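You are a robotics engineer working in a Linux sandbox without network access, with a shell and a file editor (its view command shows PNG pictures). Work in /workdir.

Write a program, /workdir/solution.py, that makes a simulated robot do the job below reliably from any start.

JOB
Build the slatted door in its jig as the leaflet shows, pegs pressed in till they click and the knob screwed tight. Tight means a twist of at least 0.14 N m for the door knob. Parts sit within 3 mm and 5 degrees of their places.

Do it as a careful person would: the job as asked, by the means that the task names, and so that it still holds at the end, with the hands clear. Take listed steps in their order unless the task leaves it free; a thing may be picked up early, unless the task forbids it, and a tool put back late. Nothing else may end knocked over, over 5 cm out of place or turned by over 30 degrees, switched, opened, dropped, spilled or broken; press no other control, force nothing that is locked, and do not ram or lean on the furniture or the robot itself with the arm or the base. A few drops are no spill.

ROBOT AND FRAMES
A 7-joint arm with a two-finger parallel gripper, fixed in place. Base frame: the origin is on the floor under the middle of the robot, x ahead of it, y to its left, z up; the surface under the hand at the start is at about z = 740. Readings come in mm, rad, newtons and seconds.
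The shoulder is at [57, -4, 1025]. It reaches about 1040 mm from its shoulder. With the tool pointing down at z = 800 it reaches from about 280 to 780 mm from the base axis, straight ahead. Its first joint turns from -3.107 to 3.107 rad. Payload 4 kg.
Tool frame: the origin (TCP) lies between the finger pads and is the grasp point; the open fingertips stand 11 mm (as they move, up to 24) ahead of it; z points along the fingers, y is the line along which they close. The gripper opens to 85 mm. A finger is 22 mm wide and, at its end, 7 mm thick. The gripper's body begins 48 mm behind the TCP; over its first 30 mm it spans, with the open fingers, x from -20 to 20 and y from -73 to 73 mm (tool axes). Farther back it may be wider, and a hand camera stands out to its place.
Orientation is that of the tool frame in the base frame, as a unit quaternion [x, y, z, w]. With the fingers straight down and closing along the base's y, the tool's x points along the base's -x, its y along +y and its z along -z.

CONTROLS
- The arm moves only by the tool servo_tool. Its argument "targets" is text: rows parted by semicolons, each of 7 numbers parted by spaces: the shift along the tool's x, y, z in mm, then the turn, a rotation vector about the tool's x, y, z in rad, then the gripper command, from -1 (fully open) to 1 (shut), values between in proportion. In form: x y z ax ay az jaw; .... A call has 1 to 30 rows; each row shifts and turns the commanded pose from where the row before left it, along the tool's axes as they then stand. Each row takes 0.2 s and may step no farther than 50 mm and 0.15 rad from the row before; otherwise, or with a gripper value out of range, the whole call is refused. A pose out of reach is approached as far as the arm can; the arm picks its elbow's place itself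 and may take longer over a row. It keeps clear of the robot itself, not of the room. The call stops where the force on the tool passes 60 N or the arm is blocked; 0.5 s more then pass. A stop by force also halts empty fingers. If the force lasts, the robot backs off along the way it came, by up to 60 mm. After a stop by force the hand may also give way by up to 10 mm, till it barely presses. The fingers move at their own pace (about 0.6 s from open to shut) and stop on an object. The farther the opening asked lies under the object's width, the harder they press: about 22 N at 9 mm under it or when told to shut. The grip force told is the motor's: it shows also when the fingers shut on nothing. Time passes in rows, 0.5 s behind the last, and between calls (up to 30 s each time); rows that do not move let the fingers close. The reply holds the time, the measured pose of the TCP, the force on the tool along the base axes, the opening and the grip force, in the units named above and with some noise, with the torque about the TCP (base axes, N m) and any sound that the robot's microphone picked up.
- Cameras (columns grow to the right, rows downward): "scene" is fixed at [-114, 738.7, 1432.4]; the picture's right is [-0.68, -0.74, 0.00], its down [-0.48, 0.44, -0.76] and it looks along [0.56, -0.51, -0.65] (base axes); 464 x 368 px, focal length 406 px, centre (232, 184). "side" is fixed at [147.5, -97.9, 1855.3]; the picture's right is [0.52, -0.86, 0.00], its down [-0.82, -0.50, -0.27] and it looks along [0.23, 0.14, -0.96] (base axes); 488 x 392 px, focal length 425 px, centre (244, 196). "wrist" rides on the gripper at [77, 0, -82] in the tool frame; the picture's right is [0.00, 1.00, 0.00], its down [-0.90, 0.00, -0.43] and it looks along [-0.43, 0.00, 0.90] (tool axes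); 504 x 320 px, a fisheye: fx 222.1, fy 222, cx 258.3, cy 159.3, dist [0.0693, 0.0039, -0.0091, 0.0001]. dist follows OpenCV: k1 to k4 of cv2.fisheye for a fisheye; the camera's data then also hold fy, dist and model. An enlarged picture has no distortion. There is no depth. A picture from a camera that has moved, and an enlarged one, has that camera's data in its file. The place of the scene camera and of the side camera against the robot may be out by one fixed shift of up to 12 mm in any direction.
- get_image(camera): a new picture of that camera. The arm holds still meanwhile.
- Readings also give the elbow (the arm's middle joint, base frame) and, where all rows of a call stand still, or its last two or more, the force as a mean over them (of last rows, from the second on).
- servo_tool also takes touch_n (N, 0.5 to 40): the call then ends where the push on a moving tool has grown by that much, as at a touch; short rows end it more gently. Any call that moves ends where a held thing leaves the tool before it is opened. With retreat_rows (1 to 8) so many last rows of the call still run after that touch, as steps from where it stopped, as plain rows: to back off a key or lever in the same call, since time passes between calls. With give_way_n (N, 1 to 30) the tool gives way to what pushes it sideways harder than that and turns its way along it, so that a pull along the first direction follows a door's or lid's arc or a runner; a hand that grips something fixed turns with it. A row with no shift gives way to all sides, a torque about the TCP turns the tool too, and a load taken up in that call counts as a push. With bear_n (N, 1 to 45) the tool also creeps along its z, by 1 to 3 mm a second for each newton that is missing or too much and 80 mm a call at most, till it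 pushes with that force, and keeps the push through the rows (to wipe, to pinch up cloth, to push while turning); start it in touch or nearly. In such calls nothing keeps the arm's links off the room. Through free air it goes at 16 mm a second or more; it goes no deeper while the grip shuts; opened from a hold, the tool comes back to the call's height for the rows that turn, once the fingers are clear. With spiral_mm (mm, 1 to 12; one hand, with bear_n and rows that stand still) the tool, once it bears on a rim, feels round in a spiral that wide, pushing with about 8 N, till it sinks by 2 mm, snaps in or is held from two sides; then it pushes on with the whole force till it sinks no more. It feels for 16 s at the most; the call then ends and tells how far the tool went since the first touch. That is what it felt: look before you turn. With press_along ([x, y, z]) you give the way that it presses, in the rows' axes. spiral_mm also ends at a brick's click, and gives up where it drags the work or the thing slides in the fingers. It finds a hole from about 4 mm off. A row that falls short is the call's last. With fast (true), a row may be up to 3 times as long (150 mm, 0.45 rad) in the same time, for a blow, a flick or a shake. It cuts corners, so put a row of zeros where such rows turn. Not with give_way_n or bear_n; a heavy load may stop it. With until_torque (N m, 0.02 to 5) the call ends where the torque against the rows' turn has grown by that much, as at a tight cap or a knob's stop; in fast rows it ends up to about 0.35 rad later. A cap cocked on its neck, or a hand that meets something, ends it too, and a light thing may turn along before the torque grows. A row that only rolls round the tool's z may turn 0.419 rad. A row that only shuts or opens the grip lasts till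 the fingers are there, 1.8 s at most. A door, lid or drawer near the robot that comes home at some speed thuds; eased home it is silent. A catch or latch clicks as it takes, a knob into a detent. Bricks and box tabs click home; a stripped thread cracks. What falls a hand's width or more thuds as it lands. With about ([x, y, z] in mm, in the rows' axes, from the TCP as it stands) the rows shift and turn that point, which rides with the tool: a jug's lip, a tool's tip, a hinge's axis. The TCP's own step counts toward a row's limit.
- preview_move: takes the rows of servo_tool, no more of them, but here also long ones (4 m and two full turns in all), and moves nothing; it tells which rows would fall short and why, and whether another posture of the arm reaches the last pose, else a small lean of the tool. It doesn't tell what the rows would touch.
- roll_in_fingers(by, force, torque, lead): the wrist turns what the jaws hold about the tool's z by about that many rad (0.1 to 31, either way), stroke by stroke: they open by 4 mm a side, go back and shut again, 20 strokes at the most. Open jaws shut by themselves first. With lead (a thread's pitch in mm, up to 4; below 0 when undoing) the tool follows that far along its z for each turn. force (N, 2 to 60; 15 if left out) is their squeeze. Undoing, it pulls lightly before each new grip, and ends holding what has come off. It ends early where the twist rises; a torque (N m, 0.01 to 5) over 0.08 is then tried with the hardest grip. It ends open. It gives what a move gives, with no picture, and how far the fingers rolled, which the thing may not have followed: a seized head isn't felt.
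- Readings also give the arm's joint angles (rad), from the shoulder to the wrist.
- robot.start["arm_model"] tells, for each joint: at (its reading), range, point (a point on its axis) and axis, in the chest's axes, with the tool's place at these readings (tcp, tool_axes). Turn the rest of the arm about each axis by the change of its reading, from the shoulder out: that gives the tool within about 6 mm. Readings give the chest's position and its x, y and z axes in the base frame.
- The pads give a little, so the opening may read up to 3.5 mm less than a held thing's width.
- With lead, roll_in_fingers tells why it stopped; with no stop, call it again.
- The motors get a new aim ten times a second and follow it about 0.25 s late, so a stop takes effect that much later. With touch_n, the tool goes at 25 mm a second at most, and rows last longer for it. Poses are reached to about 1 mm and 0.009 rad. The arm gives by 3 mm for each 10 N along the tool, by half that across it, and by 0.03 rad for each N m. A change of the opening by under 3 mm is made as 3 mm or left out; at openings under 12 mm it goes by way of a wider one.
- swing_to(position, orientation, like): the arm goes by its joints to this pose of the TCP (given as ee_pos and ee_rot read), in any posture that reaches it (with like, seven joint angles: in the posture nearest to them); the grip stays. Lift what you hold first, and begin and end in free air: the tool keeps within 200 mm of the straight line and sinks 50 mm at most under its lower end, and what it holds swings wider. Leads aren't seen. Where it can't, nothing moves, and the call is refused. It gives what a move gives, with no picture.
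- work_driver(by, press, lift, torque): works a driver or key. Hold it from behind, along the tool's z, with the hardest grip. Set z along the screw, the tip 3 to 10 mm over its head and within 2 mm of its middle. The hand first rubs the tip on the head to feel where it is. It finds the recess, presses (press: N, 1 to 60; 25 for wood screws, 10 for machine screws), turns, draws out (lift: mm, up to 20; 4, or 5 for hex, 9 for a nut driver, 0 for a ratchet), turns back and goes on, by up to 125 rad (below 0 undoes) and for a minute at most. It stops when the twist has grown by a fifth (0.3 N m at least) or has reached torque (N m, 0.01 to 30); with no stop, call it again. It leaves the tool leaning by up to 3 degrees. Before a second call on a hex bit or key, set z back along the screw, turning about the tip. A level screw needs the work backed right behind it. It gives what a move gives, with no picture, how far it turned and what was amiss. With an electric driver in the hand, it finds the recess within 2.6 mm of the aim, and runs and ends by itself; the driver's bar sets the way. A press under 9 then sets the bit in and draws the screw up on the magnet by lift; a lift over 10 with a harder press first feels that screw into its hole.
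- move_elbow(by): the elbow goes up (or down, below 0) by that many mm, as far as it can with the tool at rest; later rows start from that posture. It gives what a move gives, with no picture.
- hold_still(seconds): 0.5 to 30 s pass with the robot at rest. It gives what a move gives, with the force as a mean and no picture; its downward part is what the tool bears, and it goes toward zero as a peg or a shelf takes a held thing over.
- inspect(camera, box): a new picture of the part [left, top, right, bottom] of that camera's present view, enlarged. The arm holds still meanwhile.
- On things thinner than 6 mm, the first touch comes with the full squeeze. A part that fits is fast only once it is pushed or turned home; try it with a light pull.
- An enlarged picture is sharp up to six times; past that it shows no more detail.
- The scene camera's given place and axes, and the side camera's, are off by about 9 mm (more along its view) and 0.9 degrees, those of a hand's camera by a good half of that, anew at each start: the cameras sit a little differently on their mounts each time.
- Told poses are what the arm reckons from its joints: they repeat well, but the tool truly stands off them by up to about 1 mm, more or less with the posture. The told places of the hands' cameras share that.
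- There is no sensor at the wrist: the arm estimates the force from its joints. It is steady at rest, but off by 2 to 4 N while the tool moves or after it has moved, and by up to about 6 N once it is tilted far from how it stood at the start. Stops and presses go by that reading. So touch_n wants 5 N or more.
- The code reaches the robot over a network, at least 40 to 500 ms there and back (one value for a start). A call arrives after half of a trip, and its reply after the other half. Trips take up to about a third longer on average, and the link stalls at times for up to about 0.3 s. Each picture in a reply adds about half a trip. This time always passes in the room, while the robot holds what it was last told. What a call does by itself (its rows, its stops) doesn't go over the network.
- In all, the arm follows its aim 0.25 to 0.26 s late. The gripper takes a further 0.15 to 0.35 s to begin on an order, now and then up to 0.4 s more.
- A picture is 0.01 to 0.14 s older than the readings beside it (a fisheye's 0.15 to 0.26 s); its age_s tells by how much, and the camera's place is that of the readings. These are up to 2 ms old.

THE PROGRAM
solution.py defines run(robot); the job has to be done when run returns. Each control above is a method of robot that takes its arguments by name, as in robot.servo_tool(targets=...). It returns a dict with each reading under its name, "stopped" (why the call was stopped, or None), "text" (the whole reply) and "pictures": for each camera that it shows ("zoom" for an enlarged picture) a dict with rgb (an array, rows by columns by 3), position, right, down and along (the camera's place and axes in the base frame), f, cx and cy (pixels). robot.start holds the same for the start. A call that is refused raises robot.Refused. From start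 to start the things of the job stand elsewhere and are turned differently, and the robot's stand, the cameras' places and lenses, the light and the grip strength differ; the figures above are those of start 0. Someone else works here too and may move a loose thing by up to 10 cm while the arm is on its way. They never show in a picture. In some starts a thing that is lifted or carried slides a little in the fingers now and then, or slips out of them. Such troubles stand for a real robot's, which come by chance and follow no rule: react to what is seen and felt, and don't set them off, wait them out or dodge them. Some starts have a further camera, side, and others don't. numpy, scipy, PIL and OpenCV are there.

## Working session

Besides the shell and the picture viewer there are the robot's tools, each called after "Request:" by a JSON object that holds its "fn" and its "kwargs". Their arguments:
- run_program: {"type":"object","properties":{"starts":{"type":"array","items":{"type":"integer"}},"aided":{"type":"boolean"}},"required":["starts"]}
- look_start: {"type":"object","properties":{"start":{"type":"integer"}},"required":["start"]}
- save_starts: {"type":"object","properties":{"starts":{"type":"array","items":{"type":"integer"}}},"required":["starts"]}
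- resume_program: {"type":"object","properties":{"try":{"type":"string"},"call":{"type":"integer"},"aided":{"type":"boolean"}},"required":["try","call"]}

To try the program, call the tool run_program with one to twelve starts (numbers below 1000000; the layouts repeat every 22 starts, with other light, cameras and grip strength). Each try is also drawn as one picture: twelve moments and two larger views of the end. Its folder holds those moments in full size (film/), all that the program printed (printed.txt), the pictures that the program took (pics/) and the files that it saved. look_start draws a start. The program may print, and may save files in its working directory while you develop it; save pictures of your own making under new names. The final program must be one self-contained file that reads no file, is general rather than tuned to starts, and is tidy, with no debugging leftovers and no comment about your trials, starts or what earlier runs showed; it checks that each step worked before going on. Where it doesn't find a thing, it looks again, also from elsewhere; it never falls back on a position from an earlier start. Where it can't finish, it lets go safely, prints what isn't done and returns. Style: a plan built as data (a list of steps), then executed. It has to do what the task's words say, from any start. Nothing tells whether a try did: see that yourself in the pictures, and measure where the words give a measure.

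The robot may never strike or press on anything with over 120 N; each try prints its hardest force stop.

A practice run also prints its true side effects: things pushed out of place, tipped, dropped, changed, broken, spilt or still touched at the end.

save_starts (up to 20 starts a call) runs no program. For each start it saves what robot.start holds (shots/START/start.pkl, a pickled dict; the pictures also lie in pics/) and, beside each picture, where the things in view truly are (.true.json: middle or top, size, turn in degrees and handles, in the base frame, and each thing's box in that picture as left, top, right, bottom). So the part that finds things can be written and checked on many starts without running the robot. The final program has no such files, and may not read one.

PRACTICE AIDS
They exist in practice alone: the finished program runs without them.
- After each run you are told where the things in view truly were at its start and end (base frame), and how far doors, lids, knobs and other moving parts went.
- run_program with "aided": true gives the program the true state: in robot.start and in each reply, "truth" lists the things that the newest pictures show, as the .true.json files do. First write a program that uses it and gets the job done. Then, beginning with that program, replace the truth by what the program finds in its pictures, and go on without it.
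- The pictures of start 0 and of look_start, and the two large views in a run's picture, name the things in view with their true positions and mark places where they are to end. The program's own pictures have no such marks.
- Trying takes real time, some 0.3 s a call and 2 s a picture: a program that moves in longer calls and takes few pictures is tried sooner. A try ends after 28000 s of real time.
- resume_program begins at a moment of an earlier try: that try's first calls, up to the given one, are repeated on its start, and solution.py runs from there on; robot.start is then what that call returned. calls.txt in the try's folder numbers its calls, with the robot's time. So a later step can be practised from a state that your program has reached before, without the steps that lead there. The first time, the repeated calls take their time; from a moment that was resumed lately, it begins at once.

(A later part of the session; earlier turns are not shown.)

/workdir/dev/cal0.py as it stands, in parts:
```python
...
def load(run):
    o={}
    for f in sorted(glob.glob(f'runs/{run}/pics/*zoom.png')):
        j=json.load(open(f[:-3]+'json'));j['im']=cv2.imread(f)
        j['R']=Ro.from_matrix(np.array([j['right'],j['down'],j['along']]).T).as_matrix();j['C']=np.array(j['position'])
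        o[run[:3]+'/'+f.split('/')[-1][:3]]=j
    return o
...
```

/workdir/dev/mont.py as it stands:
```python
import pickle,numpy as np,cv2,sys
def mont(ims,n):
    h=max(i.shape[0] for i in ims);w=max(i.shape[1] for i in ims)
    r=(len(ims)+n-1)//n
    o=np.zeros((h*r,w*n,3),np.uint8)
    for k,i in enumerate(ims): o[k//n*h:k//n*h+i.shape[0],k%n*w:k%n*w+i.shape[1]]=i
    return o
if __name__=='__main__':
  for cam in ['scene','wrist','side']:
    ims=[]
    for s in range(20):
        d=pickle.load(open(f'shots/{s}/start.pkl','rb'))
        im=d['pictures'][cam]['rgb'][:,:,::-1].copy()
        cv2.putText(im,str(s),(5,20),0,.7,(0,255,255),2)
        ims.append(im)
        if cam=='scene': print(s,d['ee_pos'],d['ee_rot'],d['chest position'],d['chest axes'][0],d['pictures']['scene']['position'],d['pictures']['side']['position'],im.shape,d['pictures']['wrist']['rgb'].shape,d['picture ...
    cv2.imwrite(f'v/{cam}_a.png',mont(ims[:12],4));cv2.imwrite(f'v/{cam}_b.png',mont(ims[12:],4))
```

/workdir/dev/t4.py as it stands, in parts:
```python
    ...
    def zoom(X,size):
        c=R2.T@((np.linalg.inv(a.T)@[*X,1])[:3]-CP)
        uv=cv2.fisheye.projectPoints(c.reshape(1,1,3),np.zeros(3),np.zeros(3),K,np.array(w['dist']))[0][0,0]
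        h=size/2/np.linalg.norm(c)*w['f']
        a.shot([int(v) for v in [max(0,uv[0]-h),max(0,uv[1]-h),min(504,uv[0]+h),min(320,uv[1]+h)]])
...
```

View /workdir/v/m1.png

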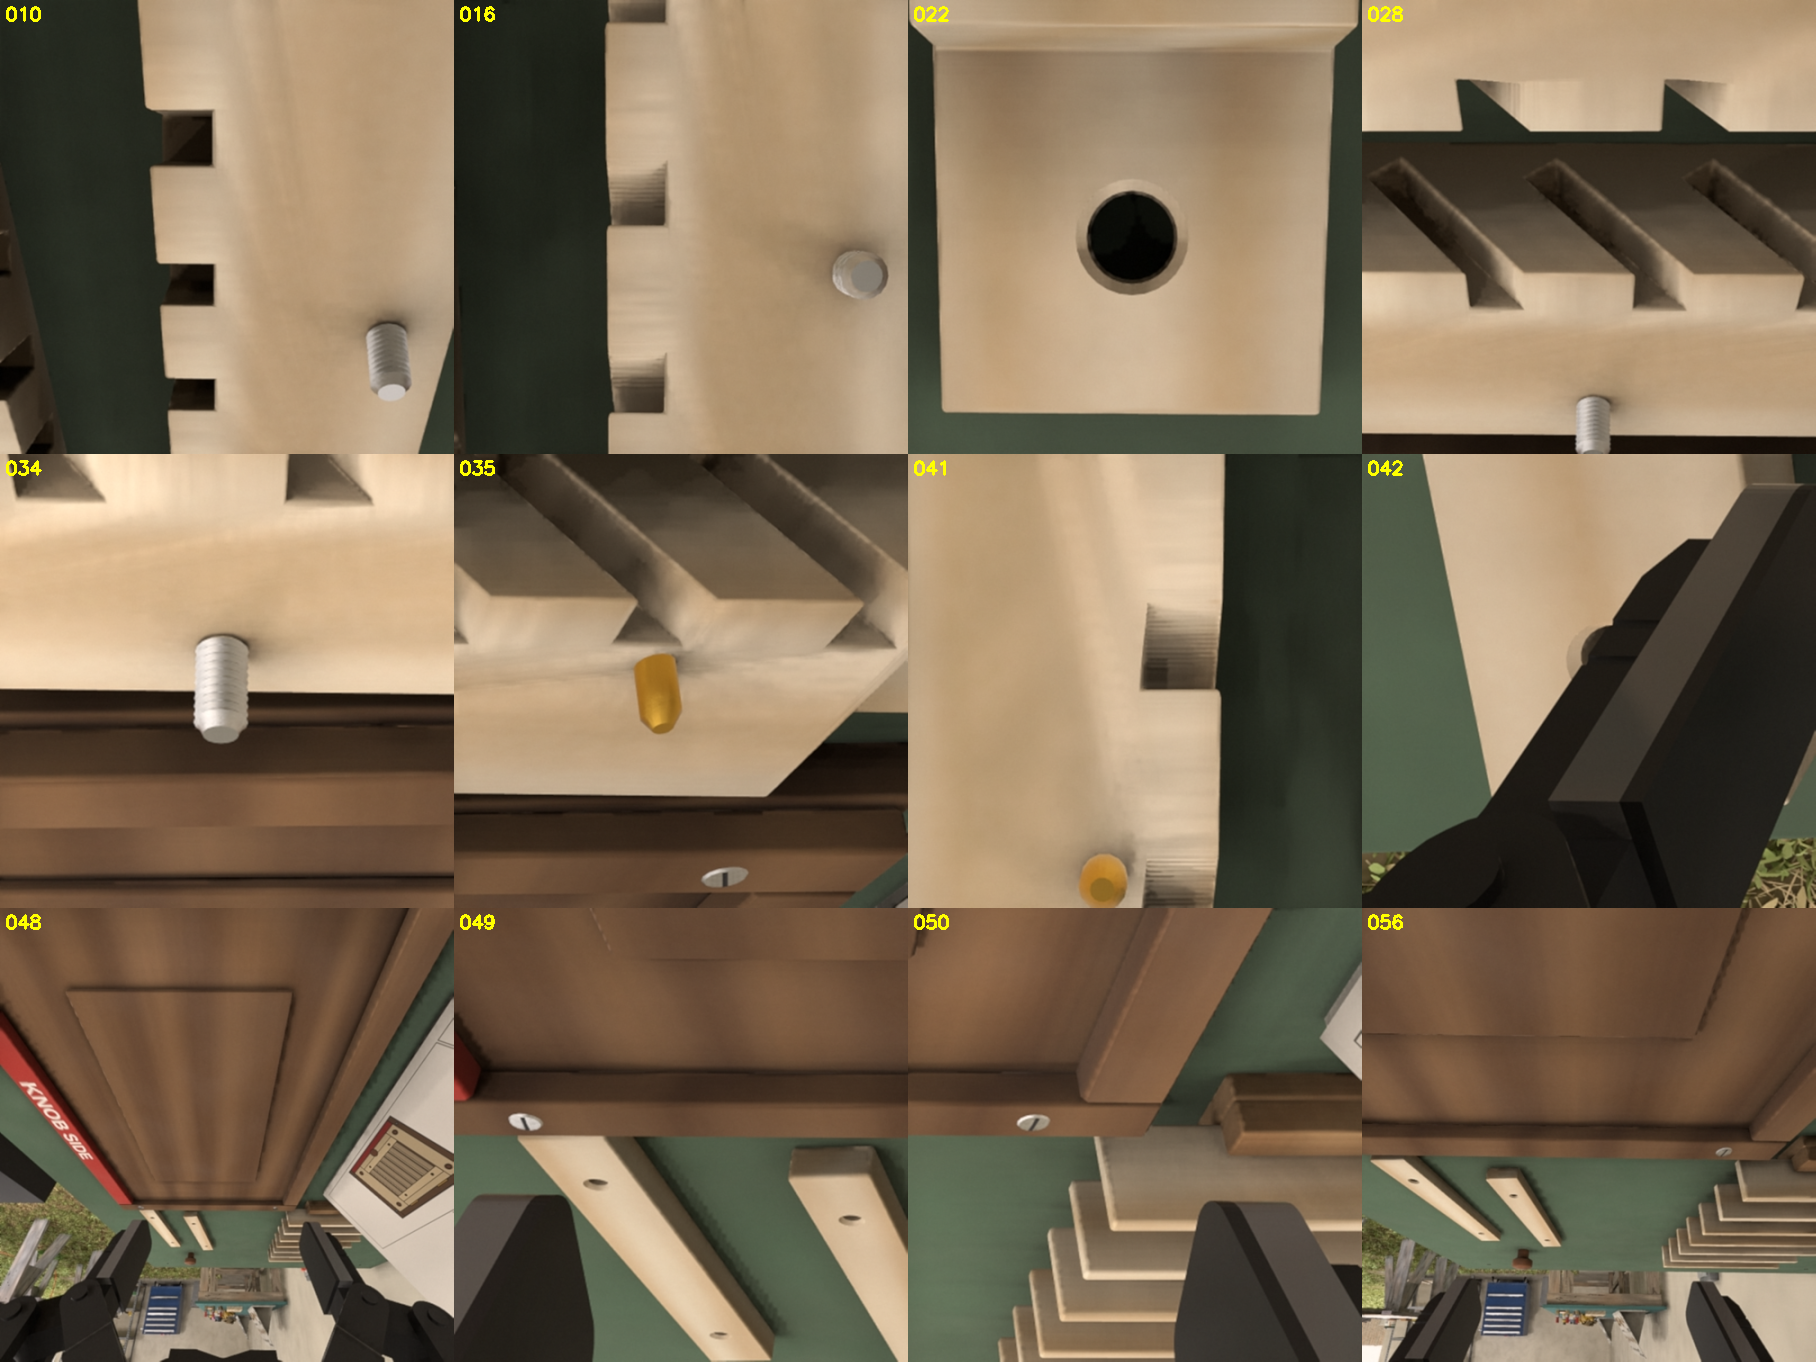

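View /workdir/v/m.png

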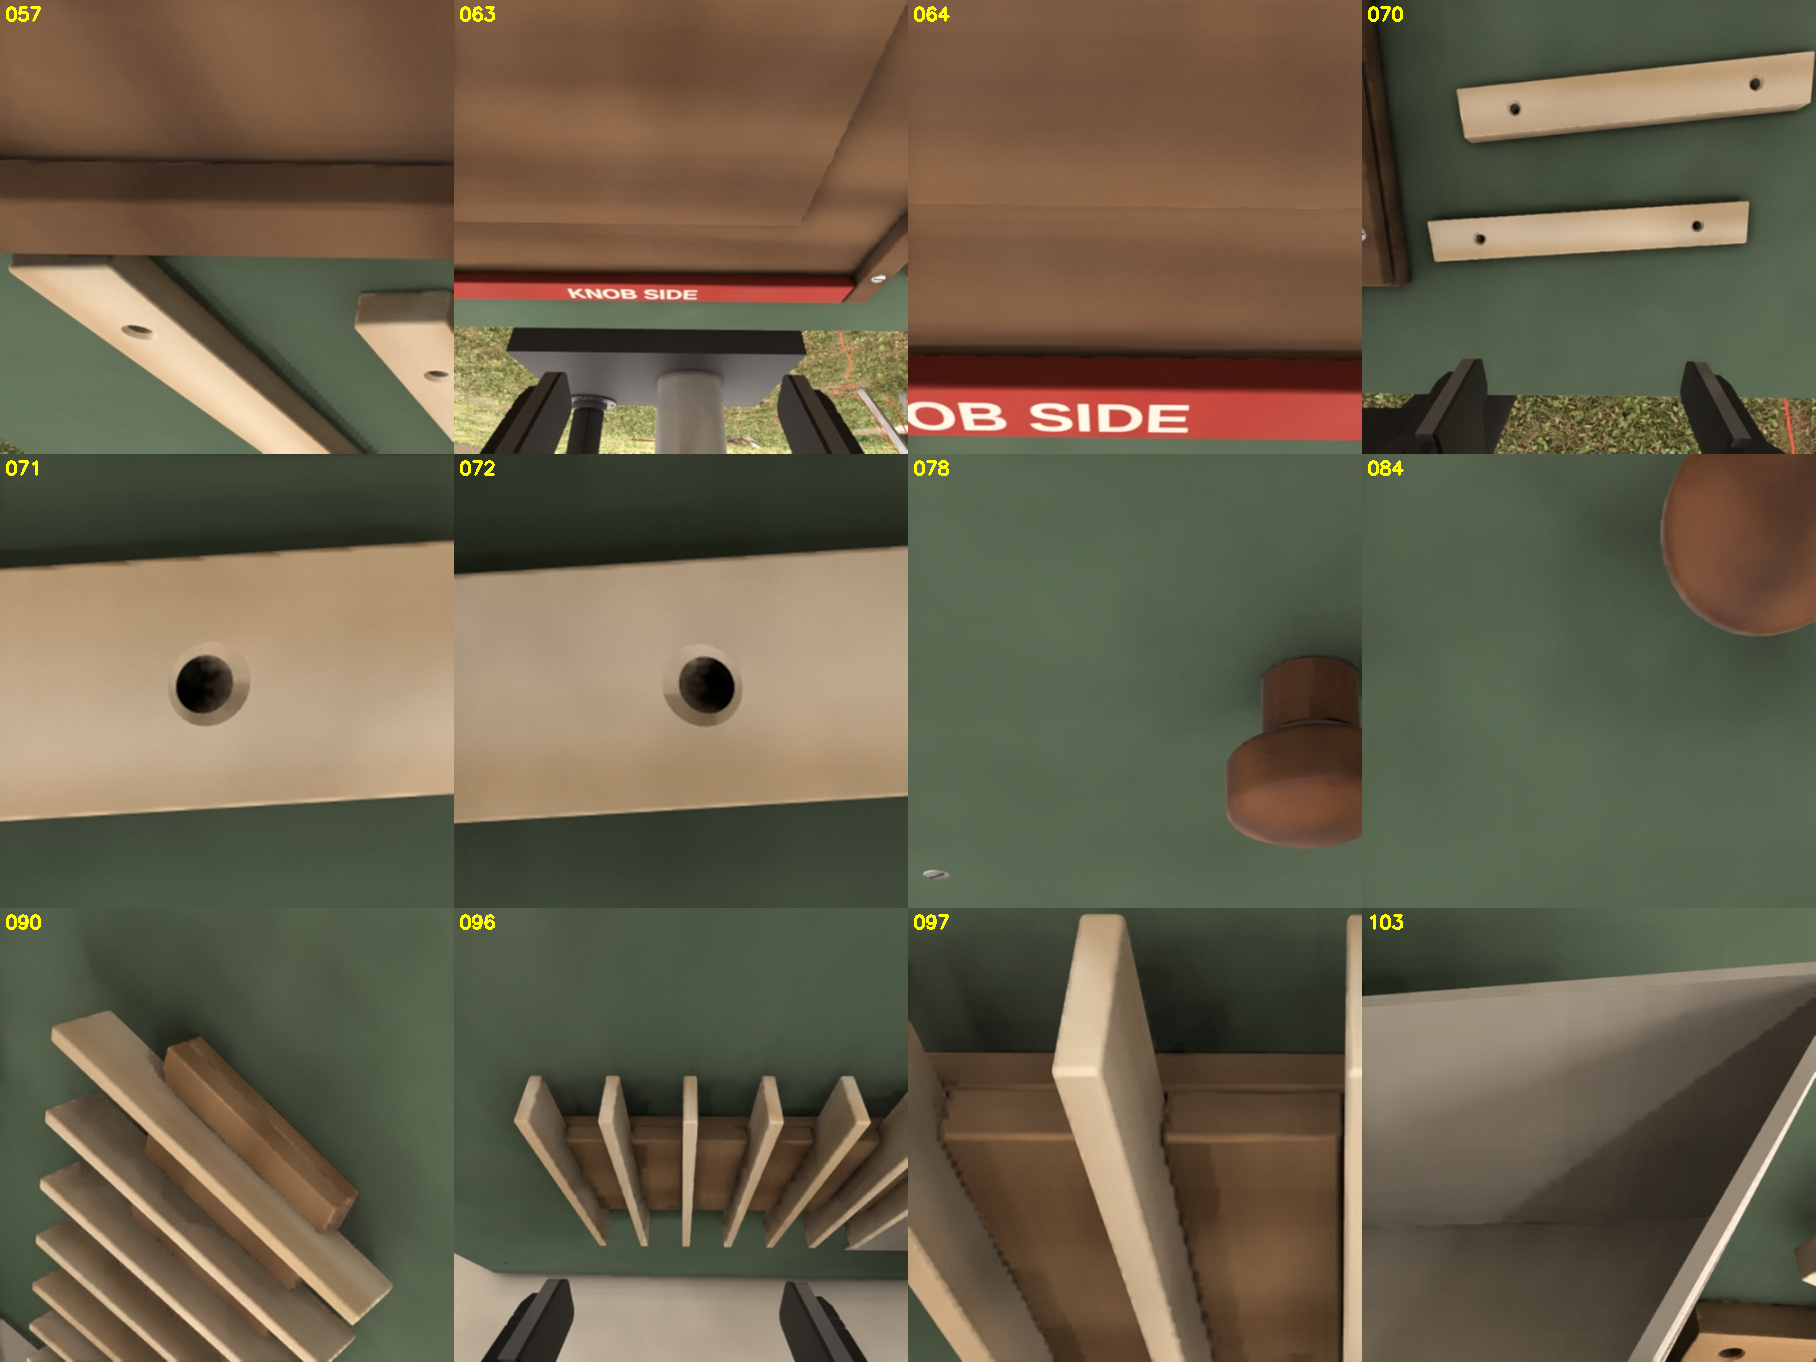

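```bash
cd /workdir && grep -o "n [0-9]* at.*q \[" runs/008_start0/printed.txt | head -22 | cut -c1-120; cat dev/t4.py | head -40; python3 - <<'E'
import json,glob
for f in sorted(glob.glob('runs/008_start0/pics/*zoom.json'))[:3]: print(open(f).read()[:600])
print(open('start0/pics/000_wrist.json').read())
E
head -c 1500 shots/0/pics/000_side.true.json
```

```text
n 4 at [ 458.9   25.7 1130.6] err [ 0.3 -0.3 -0.6] [2. 2. 2.] q [-0.68  0.38 -1.13  1.33  0.34  1.63  2.75] dq [
n 4 at [479.7   0.3 949.6] err [ 0.3 -0.3  0.4] [0. 0. 2.] q [-0.01  0.36 -0.02  1.74  0.01  1.04 -0.  ] dq [
n 1 at [479.3   0.3 929.6] err [0.4 0.  0.4] [0. 0. 0.] q [-0.01  0.39 -0.02  1.78  0.01  0.98 -0.  ] dq [
n 7 at [437.  277.1 931.3] err [-0.1   0.69 -1.3 ] [ 0.83 -1.46  2.24] q [ 0.41  0.83 -0.12  1.11 -0.2   1.67 -0.53] dq 
n 2 at [436.4 278.6 851.5] err [ 0.5  -0.81 -0.88] [-0.75  0.42 -3.55] q [ 0.41  0.93 -0.11  1.2  -0.19  1.5  -0.49] dq 
n 2 at [436.8 278.8 928.6] err [-0.4 -0.3  1.4] [ 0. -0. -0.] q [ 0.41  0.84 -0.11  1.11 -0.2   1.67 -0.53] dq [
n 6 at [367.3 279.8 930.1] err [ 0.05  0.85 -0.1 ] [-3.86  0.29 -2.46] q [ 0.93  0.29  0.07  1.95  0.24  0.76 -1.07] dq 
n 3 at [368.6 280.7 822.2] err [-1.25 -0.05 -0.94] [-3.86  0.29 -2.46] q [ 0.96  0.51  0.12  2.09  0.3   0.42 -1.18] dq 
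n 3 at [367.9 281.9 930.3] err [ 0.5 -1.2 -0.3] [ 7.36 -4.19  4.9 ] q [ 0.94  0.3   0.07  1.94  0.25  0.77 -1.09] dq [
n 3 at [246.  273.7 929.3] err [0.35 0.95 0.7 ] [-4.1   0.29 -0.48] q [ 1.18  0.15  0.    2.15  0.31  0.78 -1.45] dq [
n 3 at [246.5 275.  806.6] err [-0.15 -0.35 -0.34] [1.96 4.1  0.24] q [ 1.27  0.46  0.13  2.31  0.51  0.33 -1.7 ] dq [
n 3 at [246.5 275.7 929.6] err [-0.  -0.9  0.4] [-1.99  0.05 -0.23] q [ 1.15  0.16 -0.02  2.14  0.31  0.79 -1.44] dq [
n 13 at [424.9 290.6 930.5] err [ 0.05  0.43 -0.5 ] [-1.    0.74  1.22] q [ 0.75  0.81 -0.26  1.19  0.46  1.66  0.47] dq
n 2 at [425.1 291.4 854.3] err [-0.15 -0.37  0.46] [ 1.39  3.77 -0.96] q [ 0.76  0.91 -0.24  1.26  0.47  1.5   0.4 ] dq 
n 2 at [426.1 291.5 929.9] err [-1.1 -0.4  0.1] [-0. -0.  0.] q [ 0.76  0.81 -0.25  1.18  0.46  1.66  0.47] dq [
n 2 at [425.1 284.2 929.8] err [ 1.12 -0.89  0.2 ] [-1.53  3.44 -2.44] q [ 0.86  0.97 -0.18  1.01  0.54  1.9   0.48] dq 
n 2 at [426.5 282.5 865. ] err [-0.28  0.81 -0.03] [1.97 2.17 2.21] q [ 0.85  1.05 -0.17  1.06  0.53  1.78  0.43] dq [
n 2 at [426.6 282.4 930.8] err [-0.1 -0.1 -0.8] [-1.87 -1.84 -0.7 ] q [ 0.85  0.96 -0.18  1.02  0.54  1.89  0.49] dq [
n 14 at [295.2 329.6 929.5] err [0.15 0.05 0.5 ] [1.86 0.13 0.22] q [ 1.16  0.3   0.06  1.94  0.27  0.82 -1.33] dq [
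n 3 at [294.9 330.  806.1] err [ 0.45 -0.35  0.16] [3.61 0.07 2.44] q [ 1.21  0.55  0.13  2.09  0.36  0.43 -1.48] dq [
n 3 at [295.4 329.  929.5] err [0.3 0.6 0.5] [-2.04 -1.93 -0.24] q [ 1.15  0.3   0.06  1.94  0.27  0.82 -1.33] dq [
n 13 at [459.3  66.3 930. ] err [0.33 0.72 0.  ] [-3.15 -2.58  5.1 ] q [ 0.38  0.5  -0.13  1.72  0.49  1.21  0.83] dq [
CR=np.array([[0,1,0],[-.903,0,-.4297],[-.4297,0,.903]]).T
def run(robot):
    a=Arm(robot);t0=time.time()
    w=robot.start['pictures']['wrist'];K=np.array([[w['f'],0,w['cx']],[0,w['fy'],w['cy']],[0,0,1]])
    CP=np.array([77,0,-82.])+CR@[.37,-6.56,-2.5];R2=CR@rot([-.0125,-.0044,-.0105])
    def zoom(X,size):
        c=R2.T@((np.linalg.inv(a.T)@[*X,1])[:3]-CP)
        uv=cv2.fisheye.projectPoints(c.reshape(1,1,3),np.zeros(3),np.zeros(3),K,np.array(w['dist']))[0][0,0]
        h=size/2/np.linalg.norm(c)*w['f']
        a.shot([int(v) for v in [max(0,uv[0]-h),max(0,uv[1]-h),min(504,uv[0]+h),min(320,uv[1]+h)]])
    def view(X,dist,yaw,lean,size,off=12):
        R=rz(np.radians(yaw))@rot([0,-np.radians(lean-25.45+off),0])@DOWN
        d=rz(np.radians(yaw))@[np.sin(np.radians(lean)),0,-np.cos(np.radians(lean))]
        T=frame(np.array(X)-dist*d-R@CP,R)
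        a.travel(frame([*a.T[:2,3],930],a.T[:3,:3]));a.travel(frame([*T[:2,3],930],R));a.travel(T);a.take(robot.hold_still(seconds=.5));zoom(X,size)
    a.send([frame(a.T[:3,3]+[0,0,(1130-a.T[2,3])*i/4],a.T[:3,:3]) for i in range(1,5)])
    a.swing(unstance([450,0,1130,0,-.3,np.pi]))
    a.travel(unstance([420,0,950,0,0,np.pi]))
    view([445,277,770],150,177,45,60)   # along the groove
    view([430,277,770],150,177,0,60)
    view([309,271,755],150,177,0,50)
    view([425,285,760],170,267,45,70)
    view([425,253,775],170,267,60,50);zoom([491,272,775],50)
    view([358,326,755],150,177,0,50) ; zoom([272,415,770],50)
    view([460,50,755],200,270,40,300); zoom([370,-120,755],110);zoom([560,-120,755],110)
    view([460,-110,755],170,270,55,200);zoom([380,-120,755],80)
    view([360,20,755],170,180,45,200);zoom([360,20,755],80)
    view([335,-232,750],170,180,0,210);zoom([339,-298,750],40);zoom([330,-166,750],40)
    view([335,-395,752],170,270,62,70)
    view([335,-395,752],170,200,0,70)
    view([630,-345,755],190,90,62,150)
    view([600,-280,755],170,0,50,200);zoom([600,-310,755],70)
    view([575,455,765],170,90,45,130)
    view([648,373,747],170,90,0,70)
    a.save();print('real',time.time()-t0)
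{"position": [543.3, 272.3, 880.7], "right": [-0.0546, -0.9986, 0.0006], "down": [-0.5407, 0.03, 0.8408], "along": [-0.8395, 0.0456, -0.5414], "f": 1182.7, "cx": 239.2, "cy": 541.4, "age_s": 0.224}
{"position": [422.9, 277.1, 919.8], "right": [-0.0515, -0.9987, -0.0033], "down": [-0.9764, 0.0497, 0.2102], "along": [-0.2097, 0.0141, -0.9777], "f": 1185.7, "cx": 245.0, "cy": 524.6, "age_s": 0.216}
{"position": [301.2, 271.3, 904.6], "right": [-0.0505, -0.9988, -0.0013], "down": [-0.976, 0.0491, 0.2124], "along": [-0.2121, 0.0119, -0.9772], "f": 1439.5, "cx": 240.0, "cy": 589.3, "age_s": 0.2}
{"position": [380.9, 24.9, 1127.5], "right": [-0.0015, 1.0, 0.0001], "down": [0.903, 0.0013, 0.4297], "along": [0.4297, 0.0007, -0.903], "f": 222.1, "cx": 258.3, "cy": 159.3, "fy": 222.0, "dist": [0.0693, 0.0039, -0.0091, 0.0001], "model": "fisheye", "age_s": 0.205}
{"time_s": 0.0, "things": [{"name": "knob stile", "centre": [430.0, 265.0, 761.0], "size": [282.0, 44.0, 41.0], "yaw": -3.0, "tilt": 0, "foot_top_z": [740.0, 781.0], "box": [150, 109, 221, 197]}, {"name": "hinge stile", "centre": [410.0, 340.0, 760.0], "size": [282.0, 50.0, 39.0], "yaw": -2.0, "tilt": 0, "foot_top_z": [740.0, 779.0], "box": [124, 102, 196, 190]}, {"name": "narrow door rail", "centre": [359.0, 413.0, 755.0], "size": [40.0, 218.0, 30.0], "yaw": -91.0, "tilt": 0, "foot_top_z": [740.0, 770.0], "box": [98, 110, 156, 181]}, {"name": "wide door rail", "centre": [374.0, 535.0, 755.0], "size": [50.0, 218.0, 30.0], "yaw": -118.0, "tilt": 0, "foot_top_z": [740.0, 770.0], "box": [55, 94, 134, 146]}, {"name": "door slat", "centre": [630.0, -135.0, 762.0], "size": [28.0, 145.0, 6.0], "yaw": -92.0, "tilt": 90, "foot_top_z": [748.0, 776.0], "box": [334, 138, 361, 185]}, {"name": "door slat", "centre": [630.0, -170.0, 762.0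], "size": [28.0, 145.0, 6.0], "yaw": -92.0, "tilt": 90, "foot_top_z": [748.0, 776.0], "box": [345, 144, 373, 191]}, {"name": "door slat", "centre": [631.0, -205.0, 762.0], "size": [28.0, 145.0, 6.0], "yaw": -89.0, "tilt": 90, "foot_top_z": [748.0, 776.0], "box": [357, 150, 384, 197]}, {"name": "door slat", "centre": [632.0, -240.0, 762.0], "size": [28.0, 145.0, 6.0], "yaw": -89.0, "tilt": 90, "foot_top_z": [748.0, 776.0], "box": [369, 156, 396, 203]}, {"name": "door slat", "centre": [632.0, -275.0, 762.0], "size": [28.0, 145.0, 6.0], "yaw": -89.0, "tilt": 
```

```bash
cd /workdir && cat > dev/src/a_geom.py <<'E'
"""Builds the slatted door in its jig.

Every thing on the table has a model made of convex pieces.  The wrist camera is calibrated against
the fingers and the parts, and the models are fitted to the edges in its pictures.  The same models
tell which grips and ways are clear.  The job itself is the list PLAN near the end of this file.
Lengths are in mm, angles in rad and forces in N.
"""
from collections import namedtuple
from itertools import product

import cv2
import numpy as np
from scipy.spatial import ConvexHull
from scipy.spatial.transform import Rotation

# ---------------------------------------------------------------- geometry

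UP = np.array([0.0, 0.0, 1.0])
TABLE = 740.0


def unit(v):
    return v / np.maximum(np.linalg.norm(v, axis=-1, keepdims=True), 1e-9)


def dot(a, b):
    return (a * b).sum(-1)


def wrap(angle):
    return (angle + np.pi) % (2 * np.pi) - np.pi


def frame(position=(0, 0, 0), axes=np.eye(3)):
    pose = np.eye(4)
    pose[:3, :3], pose[:3, 3] = axes, position
    return pose


def shift(x=0.0, y=0.0, z=0.0):
    return frame((x, y, z))


def turn(x=0.0, y=0.0, z=0.0):
    return frame(axes=Rotation.from_rotvec([x, y, z]).as_matrix())


def inverse(pose):
    return frame(-pose[:3, :3].T @ pose[:3, 3], pose[:3, :3].T)


def carry(pose, points):
    return np.asarray(points, float) @ pose[:3, :3].T + pose[:3, 3]


def to_pose(motion):
    return shift(*motion[:3]) @ turn(*motion[3:])


def to_motion(pose):
    return np.r_[pose[:3, 3], Rotation.from_matrix(pose[:3, :3]).as_rotvec()]


def apart(a, b):
    """The distance and the angle between two poses."""
    motion = to_motion(inverse(a) @ b)
    return np.linalg.norm(motion[:3]), np.linalg.norm(motion[3:])


def between(a, b, share):
    return a @ to_pose(to_motion(inverse(a) @ b) * share)


def heading(pose):
    return np.arctan2(pose[1, 0], pose[0, 0])


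def flat(x, y, z, yaw):
    return shift(x, y, z) @ turn(z=yaw)


E
cat > dev/src/b_shapes.py <<'E'
# ---------------------------------------------------------------- models of the things

# Mixes of red, green and blue in which a thing is brighter than what lies around it.
PALE, BROWN, WALNUT, DARK = (0.5, 0.5, 0), (1.3, -0.9, 0), (1.2, -1.2, 0), (-0.35, -0.45, -0.2)


def box(xs, ys, zs):
    return np.array(list(product(xs, ys, zs)), float)


def lathe(profile, at=(0, 0, 0), sides=24):
    """A solid round the z axis, from pairs of height and radius."""
    angles = np.arange(sides) * 2 * np.pi / sides
    return np.array([(r * np.cos(a), r * np.sin(a), z) for z, r in profile for a in angles]) + at


class Shape:
    """Convex pieces, with samples along their edges; plain pieces only hide and obstruct."""

    def __init__(self, pieces, plain=(), holes=(), tone=PALE, spacing=3.0, rest=np.eye(4)):
        self.tone, self.rest = tone, rest
        hulls = [ConvexHull(piece) for piece in (*pieces, *plain)]
        planes = [np.unique(hull.equations.round(5), axis=0) for hull in hulls]
        self.planes = np.vstack(planes)
        self.firsts = np.cumsum([0] + [len(p) for p in planes[:-1]])
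        self.corners = np.vstack([hull.points[hull.vertices] for hull in hulls])
        self.low, self.high = self.corners.min(0), self.corners.max(0)
        self.middle, self.radius = (self.low + self.high) / 2, np.linalg.norm(self.high - self.low) / 2
        edges = [self.open_edges(hull, spacing) for hull in hulls]
        self.outline = np.vstack(edges)[:, 0]
        self.edges = np.vstack(edges[:len(pieces)] + [self.rim(*hole) for hole in holes])

    def open_edges(self, hull, spacing):
        """Rows of point, direction and the two face normals, where no other piece covers the edge."""
        rows = []
        for i, k in product(range(len(hull.simplices)), range(3)):
            j = hull.neighbors[i, k]
            first, second = hull.equations[[i, j], :3]
            if j > i and first @ second < 0.9999:
                a, b = hull.points[np.delete(hull.simplices[i], k)]
                count = max(1, round(np.linalg.norm(b - a) / spacing))
                rows += [(a + (b - a) * (n + 0.5) / count, unit(b - a), first, second) for n in range(count)]
        rows = np.array(rows)
        points, _, first, second = rows.transpose(1, 0, 2)
        for face, other in ((first, second), (second, first)):
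            rows[self.gap(points + 0.1 * face - 0.2 * self.outward(face, other)) < 0, 1] = 0
        return rows[rows[:, 1].any(1)]

    @staticmethod
    def rim(x, y, z, radius):
        """The edge between a hole's chamfer and its bore."""
        angles = np.arange(20) * np.pi / 10
        out = np.c_[np.cos(angles), np.sin(angles), 0 * angles]
        return np.stack([(x, y, z - 1.2) + radius * out, np.cross(UP, out), unit(UP - 0.5 * out), -out], 1)

    @staticmethod
    def outward(face, other):
        """The direction in a face that leads out over its edge with the other face."""
        return unit(other - dot(face, other)[:, None] * face)

    def gap(self, points):
        """How far the points lie outside the shape, at the least."""
        heights = points @ self.planes[:, :3].T + self.planes[:, 3]
        return np.maximum.reduceat(heights, self.firsts, axis=-1).min(-1)

    def hides(self, eye, points):
        start = self.planes[:, :3] @ eye + self.planes[:, 3]
        rise = (points - eye) @ self.planes[:, :3].T + 1e-9
        meet = -start / rise
        enter = np.maximum.reduceat(np.where(rise < 0, meet, 0), self.firsts, axis=1)
        leave = np.minimum.reduceat(np.where(rise > 0, meet, 1), self.firsts, axis=1)
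        return (np.maximum(enter, 0) < np.minimum(leave, 1)).any(1)


# The door's frame has x along the stiles, y from the knob side to the hinge side and z up from the jig's floor.
THICKNESS = 30.0
STILE_Y, NARROW_X, WIDE_X = 87.0, -121.0, 116.0
MIDDLE_X, SLAT_PITCH, SLAT_Z, SLANT = -5.0, 26.15, 17.5, np.radians(50)
PIN_X, PIN_Y, STUD_Y = 66.0, 10.0, -12.0
JIG_FLOOR, RACK_FLOOR = 12.0, 8.0
PEG_SHAFT, PEG_HEAD, KNOB_HEIGHT = 24.0, 12.0, 26.0


def stile_shape(side):
    """A stile with its grooves toward side * y."""
    def groove(k, z):
        return MIDDLE_X + k * SLAT_PITCH + (z - SLAT_Z) / np.tan(SLANT)

    half = 3.5 / np.sin(SLANT)
    teeth = [np.array([(x, side * y, z) for y in (14, 22) for z in (7, THICKNESS)
                       for x in (groove(k, z) + half if k > -4 else -101, groove(k + 1, z) - half if k < 3 else 91)])
             for k in range(-4, 4)]
    body = [box((-101, 91), (-22 * side, 14 * side), (7, THICKNESS)), box((-101, 91), (-22, 22), (0, 7)),
            box((-141, -101), (-22, 22), (0, 15)), box((91, 141), (-22, 22), (0, 15))]
    metal = [lathe(((30, 2.6), (39, 2.6)), (MIDDLE_X + x, side * PIN_Y, 0), 6) for x in (-PIN_X, PIN_X)]
    if side > 0:
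        metal.append(lathe(((30, 3.2), (41, 3.2)), (MIDDLE_X, STUD_Y, 0), 6))
    else:
        metal += [box(xs, (22, 28), (14, 33)) for xs in ((-85, -45), (44, 84))]
    return Shape(body + teeth, metal, [(x, 0, 15, 5.2) for x in (NARROW_X, WIDE_X)])


def rail_shape(width):
    ys = (-width / 2, width / 2)
    return Shape([box((-109, 109), ys, (15, THICKNESS)), box((-64.7, 64.7), ys, (0, 15))],
                 holes=[(x, 0, THICKNESS, 5.2) for x in (-STILE_Y, STILE_Y)])


def jig_shape():
    fences = [box((141.5 * s, 159 * s), (-131, 131), (0, 12)) for s in (-1, 1)]
    fences += [box((-141.5, 141.5), (109.5 * s, 131 * s), (0, 12)) for s in (-1, 1)]
    return Shape(fences, [box((-159, 159), (-131, 131), (-JIG_FLOOR, 0)), box((-98, 88), (-63, 63), (0, 3))],
                 tone=BROWN, spacing=4.0, rest=shift(z=JIG_FLOOR))


def leaflet_shape():
    """A tent whose origin is the middle of its front foot."""
    return Shape([np.array([(x, y, z) for x in (-210, 210) for y, z in ((0, 0), (148, 257), (296, 0))])], spacing=8.0)


def hand_shape(opening):
    """The gripper in the tool's frame; the edges of its finger pads serve to calibrate the camera."""
    inner, tip = opening / 2, tip_length(opening)
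    pads, links = [], []
    for s in (-1, 1):
        pads.append(box((-11, 11), (s * inner, s * (inner + 7)), (tip - 37.5, tip)))
        links.append(np.vstack([box((-8, 8), (s * (inner + 5), s * (inner + out)), (tip - back,))
                                for back, out in ((2, 7), (10, 13), (25, 17))]))
        links.append(np.vstack([box((-13.5, 13.5), (s * (inner + 7), s * (inner + 17)), (tip - 25,)),
                                box((-19.5, 19.5), (s * (inner + 1), s * (inner + 33)), (tip - 51,)),
                                box((-19.5, 19.5), (s * 10, s * max(65, inner + 31)), (-66, -85))]))
    palm = [box((-20, 20), (-40, 40), (-48, -80)), lathe(((-70, 40), (-150, 44)), sides=12)]
    wrist = lathe(((-150, 48), (-350, 50)), sides=12)
    camera = box((45, 105), (-28, 28), (-92, -125))
    return Shape(pads, links + palm + [wrist, camera], tone=DARK)


def tip_length(opening):
    """How far the fingertips stand ahead of the tool's origin."""
    return np.sqrt(57.5 ** 2 - (opening / 2 - 5.6) ** 2) - 33.0


KNOB_STILE, HINGE_STILE = stile_shape(1), stile_shape(-1)
NARROW_RAIL, WIDE_RAIL = rail_shape(40), rail_shape(50)
SLAT = Shape([box((-72.5, 72.5), (-3, 3), (-14, 14))], spacing=2.0, rest=shift(z=RACK_FLOOR + 14))
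STRIP = Shape([box((-95, 95), (-12, 12), (0, 10))], holes=[(x, 0, 10, 2.8) for x in (-PIN_X, PIN_X)])
# A peg's origin is the middle of its head, and its z runs from the tip to the head.
PEG = Shape([lathe(((-6, 9), (4.5, 9), (6, 7.5))), lathe(((-30, 3.5), (-27, 5), (-6, 5)))],
            tone=WALNUT, spacing=1.5, rest=shift(z=9.8) @ turn(y=np.radians(-79.5)))
KNOB = Shape([lathe(((0, 9), (12, 9))), lathe(((12, 14), (14, 16), (23, 16), (26, 12)))], tone=WALNUT, spacing=1.5)
BLOCK = Shape([box((-40, 40), (-35, 35), (0, 20))], tone=BROWN)
JIG, LEAFLET = jig_shape(), leaflet_shape()


class Body:
    """A thing and its pose; while it is held, that is its pose in the tool's frame."""

    def __init__(self, shape, pose, play=(20, 20, 0.5, 0.002, 0.002, 0.2), held=False):
        self.shape, self.pose, self.tone = shape, pose, shape.tone
        self.play, self.held, self.built = play, held, False

    def at(self, tool):
        return tool @ self.pose if self.held else self.pose

    @property
    def centre(self):
        return carry(self.pose, self.shape.middle)


E
cat > dev/src/c_vision.py <<'E'
# ---------------------------------------------------------------- fitting models to pictures

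Samples = namedtuple("Samples", "points along outward weight")


class Lens:
    """Where the wrist camera sits on the tool."""

    def __init__(self, mount):
        self.mount = mount


class View:
    """An undistorted picture of the wrist camera, with the tool's pose and the hand that it shows."""

    def __init__(self, picture, tool, hand, lens):
        self.tool, self.hand, self.lens = tool, hand, lens
        self.focal, self.centre = picture["f"], np.array([picture["cx"], picture["cy"]]) - 0.5
        self.rgb = np.asarray(picture["rgb"], np.float32)
        self.size = np.array(self.rgb.shape[1::-1])
        self.slopes = {}

    @property
    def camera(self):
        return self.tool @ self.lens.mount

    def pixels(self, points):
        seen = carry(inverse(self.camera), points)
        return seen[..., :2] / np.maximum(seen[..., 2:], 1.0) * self.focal + self.centre

    def inside(self, pixels):
        return ((pixels > 3) & (pixels < self.size - 4)).all(-1)

    def on_level(self, pixels, z):
        """Where the rays through the pixels meet the level z."""
        rays = np.c_[(pixels - self.centre) / self.focal, np.ones(len(pixels))] @ self.camera[:3, :3].T
        return self.camera[:3, 3] + rays * (z - self.camera[2, 3]) / np.minimum(rays[:, 2:], -1e-3)

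    def toned(self, tone):
        return self.rgb @ np.float32(tone)

    def fall(self, tone, blur, pixels, normals):
        """How steeply the picture darkens along the normals, less what it changes across them."""
        if (tone, blur) not in self.slopes:
            smooth = cv2.GaussianBlur(self.toned(tone), (0, 0), blur)
            self.slopes[tone, blur] = np.dstack([cv2.Scharr(smooth, -1, *d) for d in ((1, 0), (0, 1))]) / 32
        slope = cv2.remap(self.slopes[tone, blur], pixels.astype(np.float32), None, cv2.INTER_LINEAR)
        return -dot(slope, normals) - 0.7 * abs(slope[..., 0] * normals[..., 1] - slope[..., 1] * normals[..., 0])

    def edges(self, pose, samples):
        """For each sample: its place, the edge's normal in space and in the picture, and pixels to the mm."""
        points = carry(pose, samples.points)
        camera = self.camera
        rays = points - camera[:3, 3]
        across = unit(np.cross(rays, samples.along @ pose[:3, :3].T))
        across *= np.sign(dot(across, samples.outward @ pose[:3, :3].T))[..., None]
        normals = across @ camera[:3, :2]
        scale = self.focal / np.maximum(rays @ camera[:3, 2] * np.linalg.norm(normals, axis=-1), 1.0)
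        return points, across, unit(normals), scale

    def visible(self, body, others):
        """The samples of the body's edges that this picture should show."""
        pose, eye = body.at(self.tool), self.camera[:3, 3]
        points, along, first, second = body.shape.edges.transpose(1, 0, 2)
        up, world = pose[2, :3], carry(pose, points)
        back = unit(carry(inverse(pose), eye) - points)
        front = np.array([dot(first, back), dot(second, back)]) > 0
        swap = np.where(front.all(0), (second - first) @ up > 0, front[1])[:, None]
        face, other = np.where(swap, second, first), np.where(swap, first, second)
        crease = front.all(0) & ((face - other) @ up > 0.6) & (body.tone in (PALE, BROWN))
        keep = (crease | (front[0] != front[1])) & self.inside(self.pixels(world))
        keep &= (dot(face, back) > 0.15) | (dot(face, other) > 0.6)
        keep &= abs(dot(along, back)) < 0.97
        if not body.held:
            keep &= world[:, 2] > carry(pose, body.shape.corners)[:, 2].min() + 2.5
        outward = Shape.outward(face, other)
        outward = np.where((dot(face, other) > 0.6)[:, None], face, outward)
        probes = carry(pose, points + 1.6 * face + 0.3 * outward)
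        for thing in {body, self.hand, *others}:
            local = inverse(thing.at(self.tool))
            near = keep & self.passes(eye, probes, carry(thing.at(self.tool), thing.shape.middle), thing.shape.radius)
            keep[near] = ~thing.shape.hides(carry(local, eye), carry(local, probes[near]))
        weight = np.where(crease, 0.5, 1.0) * np.where((face @ up > 0.5) | (body.tone != PALE), 1.0, 0.5)
        return Samples(points[keep], along[keep], outward[keep], weight[keep])

    @staticmethod
    def passes(eye, points, middle, radius):
        return np.linalg.norm(np.cross(unit(points - eye), middle - eye), axis=1) < radius

    def match(self, body, samples, reach):
        """How many mm outside each sample the picture's edge lies, and how clear that edge is (0 to 1)."""
        points, _, normals, scale = self.edges(body.at(self.tool), samples)
        span = np.clip(reach * scale, 2.0, 45.0)[:, None]
        steps = np.arange(-np.ceil(span.max()) - 1, np.ceil(span.max()) + 2)
        lines = self.pixels(points)[:, None] + steps[:, None] * normals[:, None]
        fall = self.fall(body.tone, 0.8 if body.tone == PALE else 1.2, lines, normals[:, None])
        before, here, after = fall[:, :-2], fall[:, 1:-1], fall[:, 2:]
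        steps = steps[1:-1]
        merit = np.sqrt(here.clip(0)) * np.exp(-0.7 * (steps / span) ** 2)
        merit *= (here >= before) & (here > after) & (abs(steps) <= span)
        best = np.arange(len(points)), merit.argmax(1)
        fine = 0.5 * (after - before)[best] / np.maximum((2 * here - before - after)[best], 1e-6)
        clear = np.where(merit[best] > 0, (here[best] - 1.5) / 6, 0).clip(0, 1)
        return (steps[best[1]] + fine.clip(-0.5, 0.5)) / scale, clear

    def agreement(self, body, others, within=0.8):
        """The share of the body's visible edges that the picture bears out, and the number of samples."""
        samples = self.visible(body, others)
        if len(samples.points) < 8:
            return 0.0, 0
        offset, clear = self.match(body, samples, within * 1.5)
        _, _, normals, scale = self.edges(body.at(self.tool), samples)
        good = (abs(offset) < np.maximum(within, 1.2 / scale)) * np.minimum(1, 2 * clear)
        sector = np.round(np.arctan2(*(normals @ self.bearing(body)).T) * 2 / np.pi) % 4
        weight = samples.weight / np.sqrt([(sector == s).sum() for s in sector])
        return good @ weight / weight.sum(), len(good)

    def bearing(self, body):
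        """Axes in the picture along and across the body."""
        pose = body.at(self.tool)
        x, y = unit(np.diff(self.pixels(carry(pose, [(0, 0, 0), (1, 0, 0)])), axis=0))[0]
        return np.array([[x, -y], [y, x]])


def fit(views, bodies, others=(), reaches=(6, 3, 1.5, 0.8), calibrate=False):
    """Moves the bodies, each within its play, until their edges lie on those in the views.

    With several views the tool may stand a little off its told pose in each, and with
    calibrate the camera's place on the tool is found as well.
    """
    lens = views[0].lens
    plays = [body.play for body in bodies]
    plays += [(0.4,) * 3 + (0.001,) * 3 if len(views) > 1 else (1e-6,) * 6 for _ in views]
    plays += [(6.0,) * 3 + (0.015,) * 3 if calibrate else (1e-6,) * 6]
    stiffness = np.r_[np.ravel(plays), [0.3] * len(views)] ** -2.0
    moved = np.zeros(len(stiffness))
    biases = slice(6 * len(plays), None)
    for reach in reaches:
        pairs = [(v, b, view.visible(body, [*bodies, *others]))
                 for v, view in enumerate(views) for b, body in enumerate(bodies)]
        for _ in range(3):
            normal, pull = np.diag(stiffness), -stiffness * moved
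            for v, b, samples in pairs:
                if len(samples.points) < 4:
                    continue
                view, body = views[v], bodies[b]
                pose = body.at(view.tool)
                offset, clear = view.match(body, samples, reach)
                points, across, _, scale = view.edges(pose, samples)
                offset -= moved[biases][v] / scale
                weight = clear * samples.weight / (1 + (offset / np.maximum(reach / 3, 0.7 / scale)) ** 2) ** 2
                weight /= (0.8 / scale) ** 2 + 0.3 ** 2
                pivot = frame(pose[:3, 3], view.tool[:3, :3] if body.held else np.eye(3))
                movers = [(b, pivot, 1), (len(bodies) + v, view.tool, body.held - 1), (len(plays) - 1, view.camera, -1)]
                rows = np.hstack([sign * np.c_[across @ axes[:3, :3], np.cross(points - axes[:3, 3], across) @ axes[:3, :3]]
                                  for _, axes, sign in movers] + [1 / scale[:, None]])
                columns = [6 * m + i for m, _, _ in movers for i in range(6)] + [biases.start + v]
                normal[np.ix_(columns, columns)] += rows.T @ (rows * weight[:, None])
                pull[columns] += rows.T @ (weight * offset)
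            step = np.linalg.solve(normal, pull)
            moved += step
            motions = step[:biases.start].reshape(-1, 6)
            for body, motion in zip(bodies, motions):
                body.pose = frame(body.pose[:3, 3] + motion[:3], turn(*motion[3:])[:3, :3] @ body.pose[:3, :3])
            for view, motion in zip(views, motions[len(bodies):]):
                view.tool = view.tool @ to_pose(motion)
            lens.mount = lens.mount @ to_pose(motions[-1])


E
cat > dev/build.sh <<'E'
#!/bin/sh
# build.sh [extra files appended]
cd /workdir && cat dev/src/[a-z]_*.py "$@" > solution.py && python3 -m py_compile solution.py && wc -l solution.py
E
chmod +x dev/build.sh
cat > dev/core.py <<'E'
import glob,pickle,json,sys,time
for _f in sorted(glob.glob('/workdir/dev/src/[a-z]_*.py')): exec(compile(open(_f).read(),_f,'exec'))
sys.path.insert(0,'/workdir/dev')
from mont import mont
np.set_printoptions(precision=2,suppress=True,linewidth=200)
CR=Rotation.from_matrix(np.array([[0,1,0],[-.903,0,-.4297],[-.4297,0,.903]]).T).as_matrix()
MOUNT0=frame((77,0,-82),CR)
def oldviews(run,lens):
    o=[]
    for p in pickle.load(open(f'/workdir/runs/{run}/pics.pkl','rb')):
        if 'dist' in p: continue
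        R=Rotation.from_matrix(np.array([p['right'],p['down'],p['along']]).T).as_matrix()@CR.T
        o.append(View(p,frame(p['T'][:3,3],R),Body(hand_shape(p['grip']),np.eye(4),(1e-3,)*3+(1e-5,)*3,True),lens))
    return o
def draw(view,bodies,others=(),s=2,reach=None):
    im=cv2.resize(view.rgb[:,:,::-1].astype(np.uint8),None,fx=s,fy=s,interpolation=cv2.INTER_CUBIC)
    for b in bodies:
        sm=view.visible(b,[*bodies,*others])
        if not len(sm.points): continue
        px=(view.pixels(carry(b.at(view.tool),sm.points))+.5)*s-.5
        off,cl=view.match(b,sm,reach or 1.2);sc=view.edges(b.at(view.tool),sm)[3]
        for p,o,c,k in zip(px,off,cl,sc):
            col=(255,255,0) if c>.25 and abs(o)<max(.4,.8/k) else (0,255,255) if c>.25 else (255,0,255)
            cv2.circle(im,tuple(int(x) for x in np.round(p*16)),12,col,-1,cv2.LINE_AA,4)
    return im
def show(ims,n,name='m'): cv2.imwrite(f'/workdir/v/{name}.png',mont(ims,n))
def pp(T): m=to_motion(T);return '%.2f %.2f %.2f | tilt %.1f %.1f mrad yaw %.2f'%(*m[:3],T[2,0]*1e3,T[2,1]*1e3,np.degrees(heading(T)))
E
cat > dev/u1.py <<'E'
exec(open('/workdir/dev/core.py').read())
X=np.load('dev/cal0.npy');lens=Lens(MOUNT0@to_pose(np.r_[X[:3],X[3:]/1000]))
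V=oldviews('006_start0',lens);W=oldviews('008_start0',lens)
print(len(V),len(W))
B=[Body(KNOB_STILE,flat(430,265,740,np.radians(-3))),Body(HINGE_STILE,flat(410,337,740,np.radians(-2))),Body(NARROW_RAIL,flat(359,413,740,np.radians(-1))),Body(WIDE_RAIL,flat(374,535,740,np.radians(-28))),
Body(STRIP,flat(407,-256,740,np.radians(-88))),Body(STRIP,flat(335,-232,740,np.radians(-88))),Body(JIG,flat(431.7,45,752,-np.pi/2))]
B+=[Body(SLAT,flat(631,-135-35*i,762,0)) for i in range(7)]
t=time.time();fit(V[:5],B,reaches=(8,4,2,1));print(time.time()-t)
for b in B: print(pp(b.pose),[('%.2f/%d'%v.agreement(b,B)) for v in V[:5]])
show([draw(v,B+[v.hand]) for v in (V[1],V[3],V[5],V[2])],2)
E
python3 dev/u1.py
```

```text
18 25
0.7176721096038818
429.02 265.40 740.34 | tilt 0.9 0.1 mrad yaw -2.61 ['0.00/0', '0.00/0', '0.96/171', '0.98/401', '0.90/337']
408.73 337.21 740.32 | tilt 0.7 0.3 mrad yaw -2.33 ['0.00/0', '0.00/0', '0.92/212', '0.99/353', '0.95/278']
357.88 413.49 740.39 | tilt -0.1 -0.0 mrad yaw -0.71 ['0.00/0', '0.00/0', '1.00/42', '0.98/189', '0.98/227']
372.71 535.77 740.70 | tilt -0.3 0.0 mrad yaw -27.76 ['0.00/0', '0.00/0', '0.00/0', '0.89/281', '0.97/220']
406.39 -255.80 740.05 | tilt 0.0 -0.0 mrad yaw -84.28 ['0.96/60', '1.00/184', '0.97/48', '0.00/0', '0.00/0']
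334.40 -232.10 739.64 | tilt 0.2 0.1 mrad yaw -85.97 ['0.96/128', '0.99/186', '0.96/69', '0.00/0', '0.00/0']
432.27 45.49 749.14 | tilt 0.9 3.4 mrad yaw -89.93 ['0.00/0', '0.92/291', '0.99/461', '0.99/383', '0.90/86']
628.76 -134.38 762.21 | tilt -0.0 0.0 mrad yaw 0.90 ['0.00/0', '1.00/163', '0.99/176', '0.00/0', '0.00/0']
629.49 -169.17 762.05 | tilt -0.1 -0.1 mrad yaw 1.04 ['0.00/0', '1.00/163', '0.97/176', '0.00/0', '0.00/0']
630.24 -204.43 762.30 | tilt 0.0 -0.0 mrad yaw 0.95 ['1.00/12', '0.96/163', '0.98/176', '0.00/0', '0.00/0']
631.15 -239.48 761.97 | tilt -0.1 -0.0 mrad yaw 0.99 ['0.85/27', '0.91/150', '0.99/176', '0.00/0', '0.00/0']
631.79 -274.36 761.85 | tilt -0.2 -0.1 mrad yaw 1.03 ['0.86/39', '0.94/150', '0.99/176', '0.00/0', '0.00/0']
632.35 -309.40 761.87 | tilt -0.2 -0.1 mrad yaw 0.96 ['0.88/53', '0.94/150', '0.99/176', '0.00/0', '0.00/0']
632.77 -344.42 761.89 | tilt -0.3 -0.0 mrad yaw 0.88 ['0.90/65', '0.93/150', '0.99/176', '0.00/0', '0.00/0']
```

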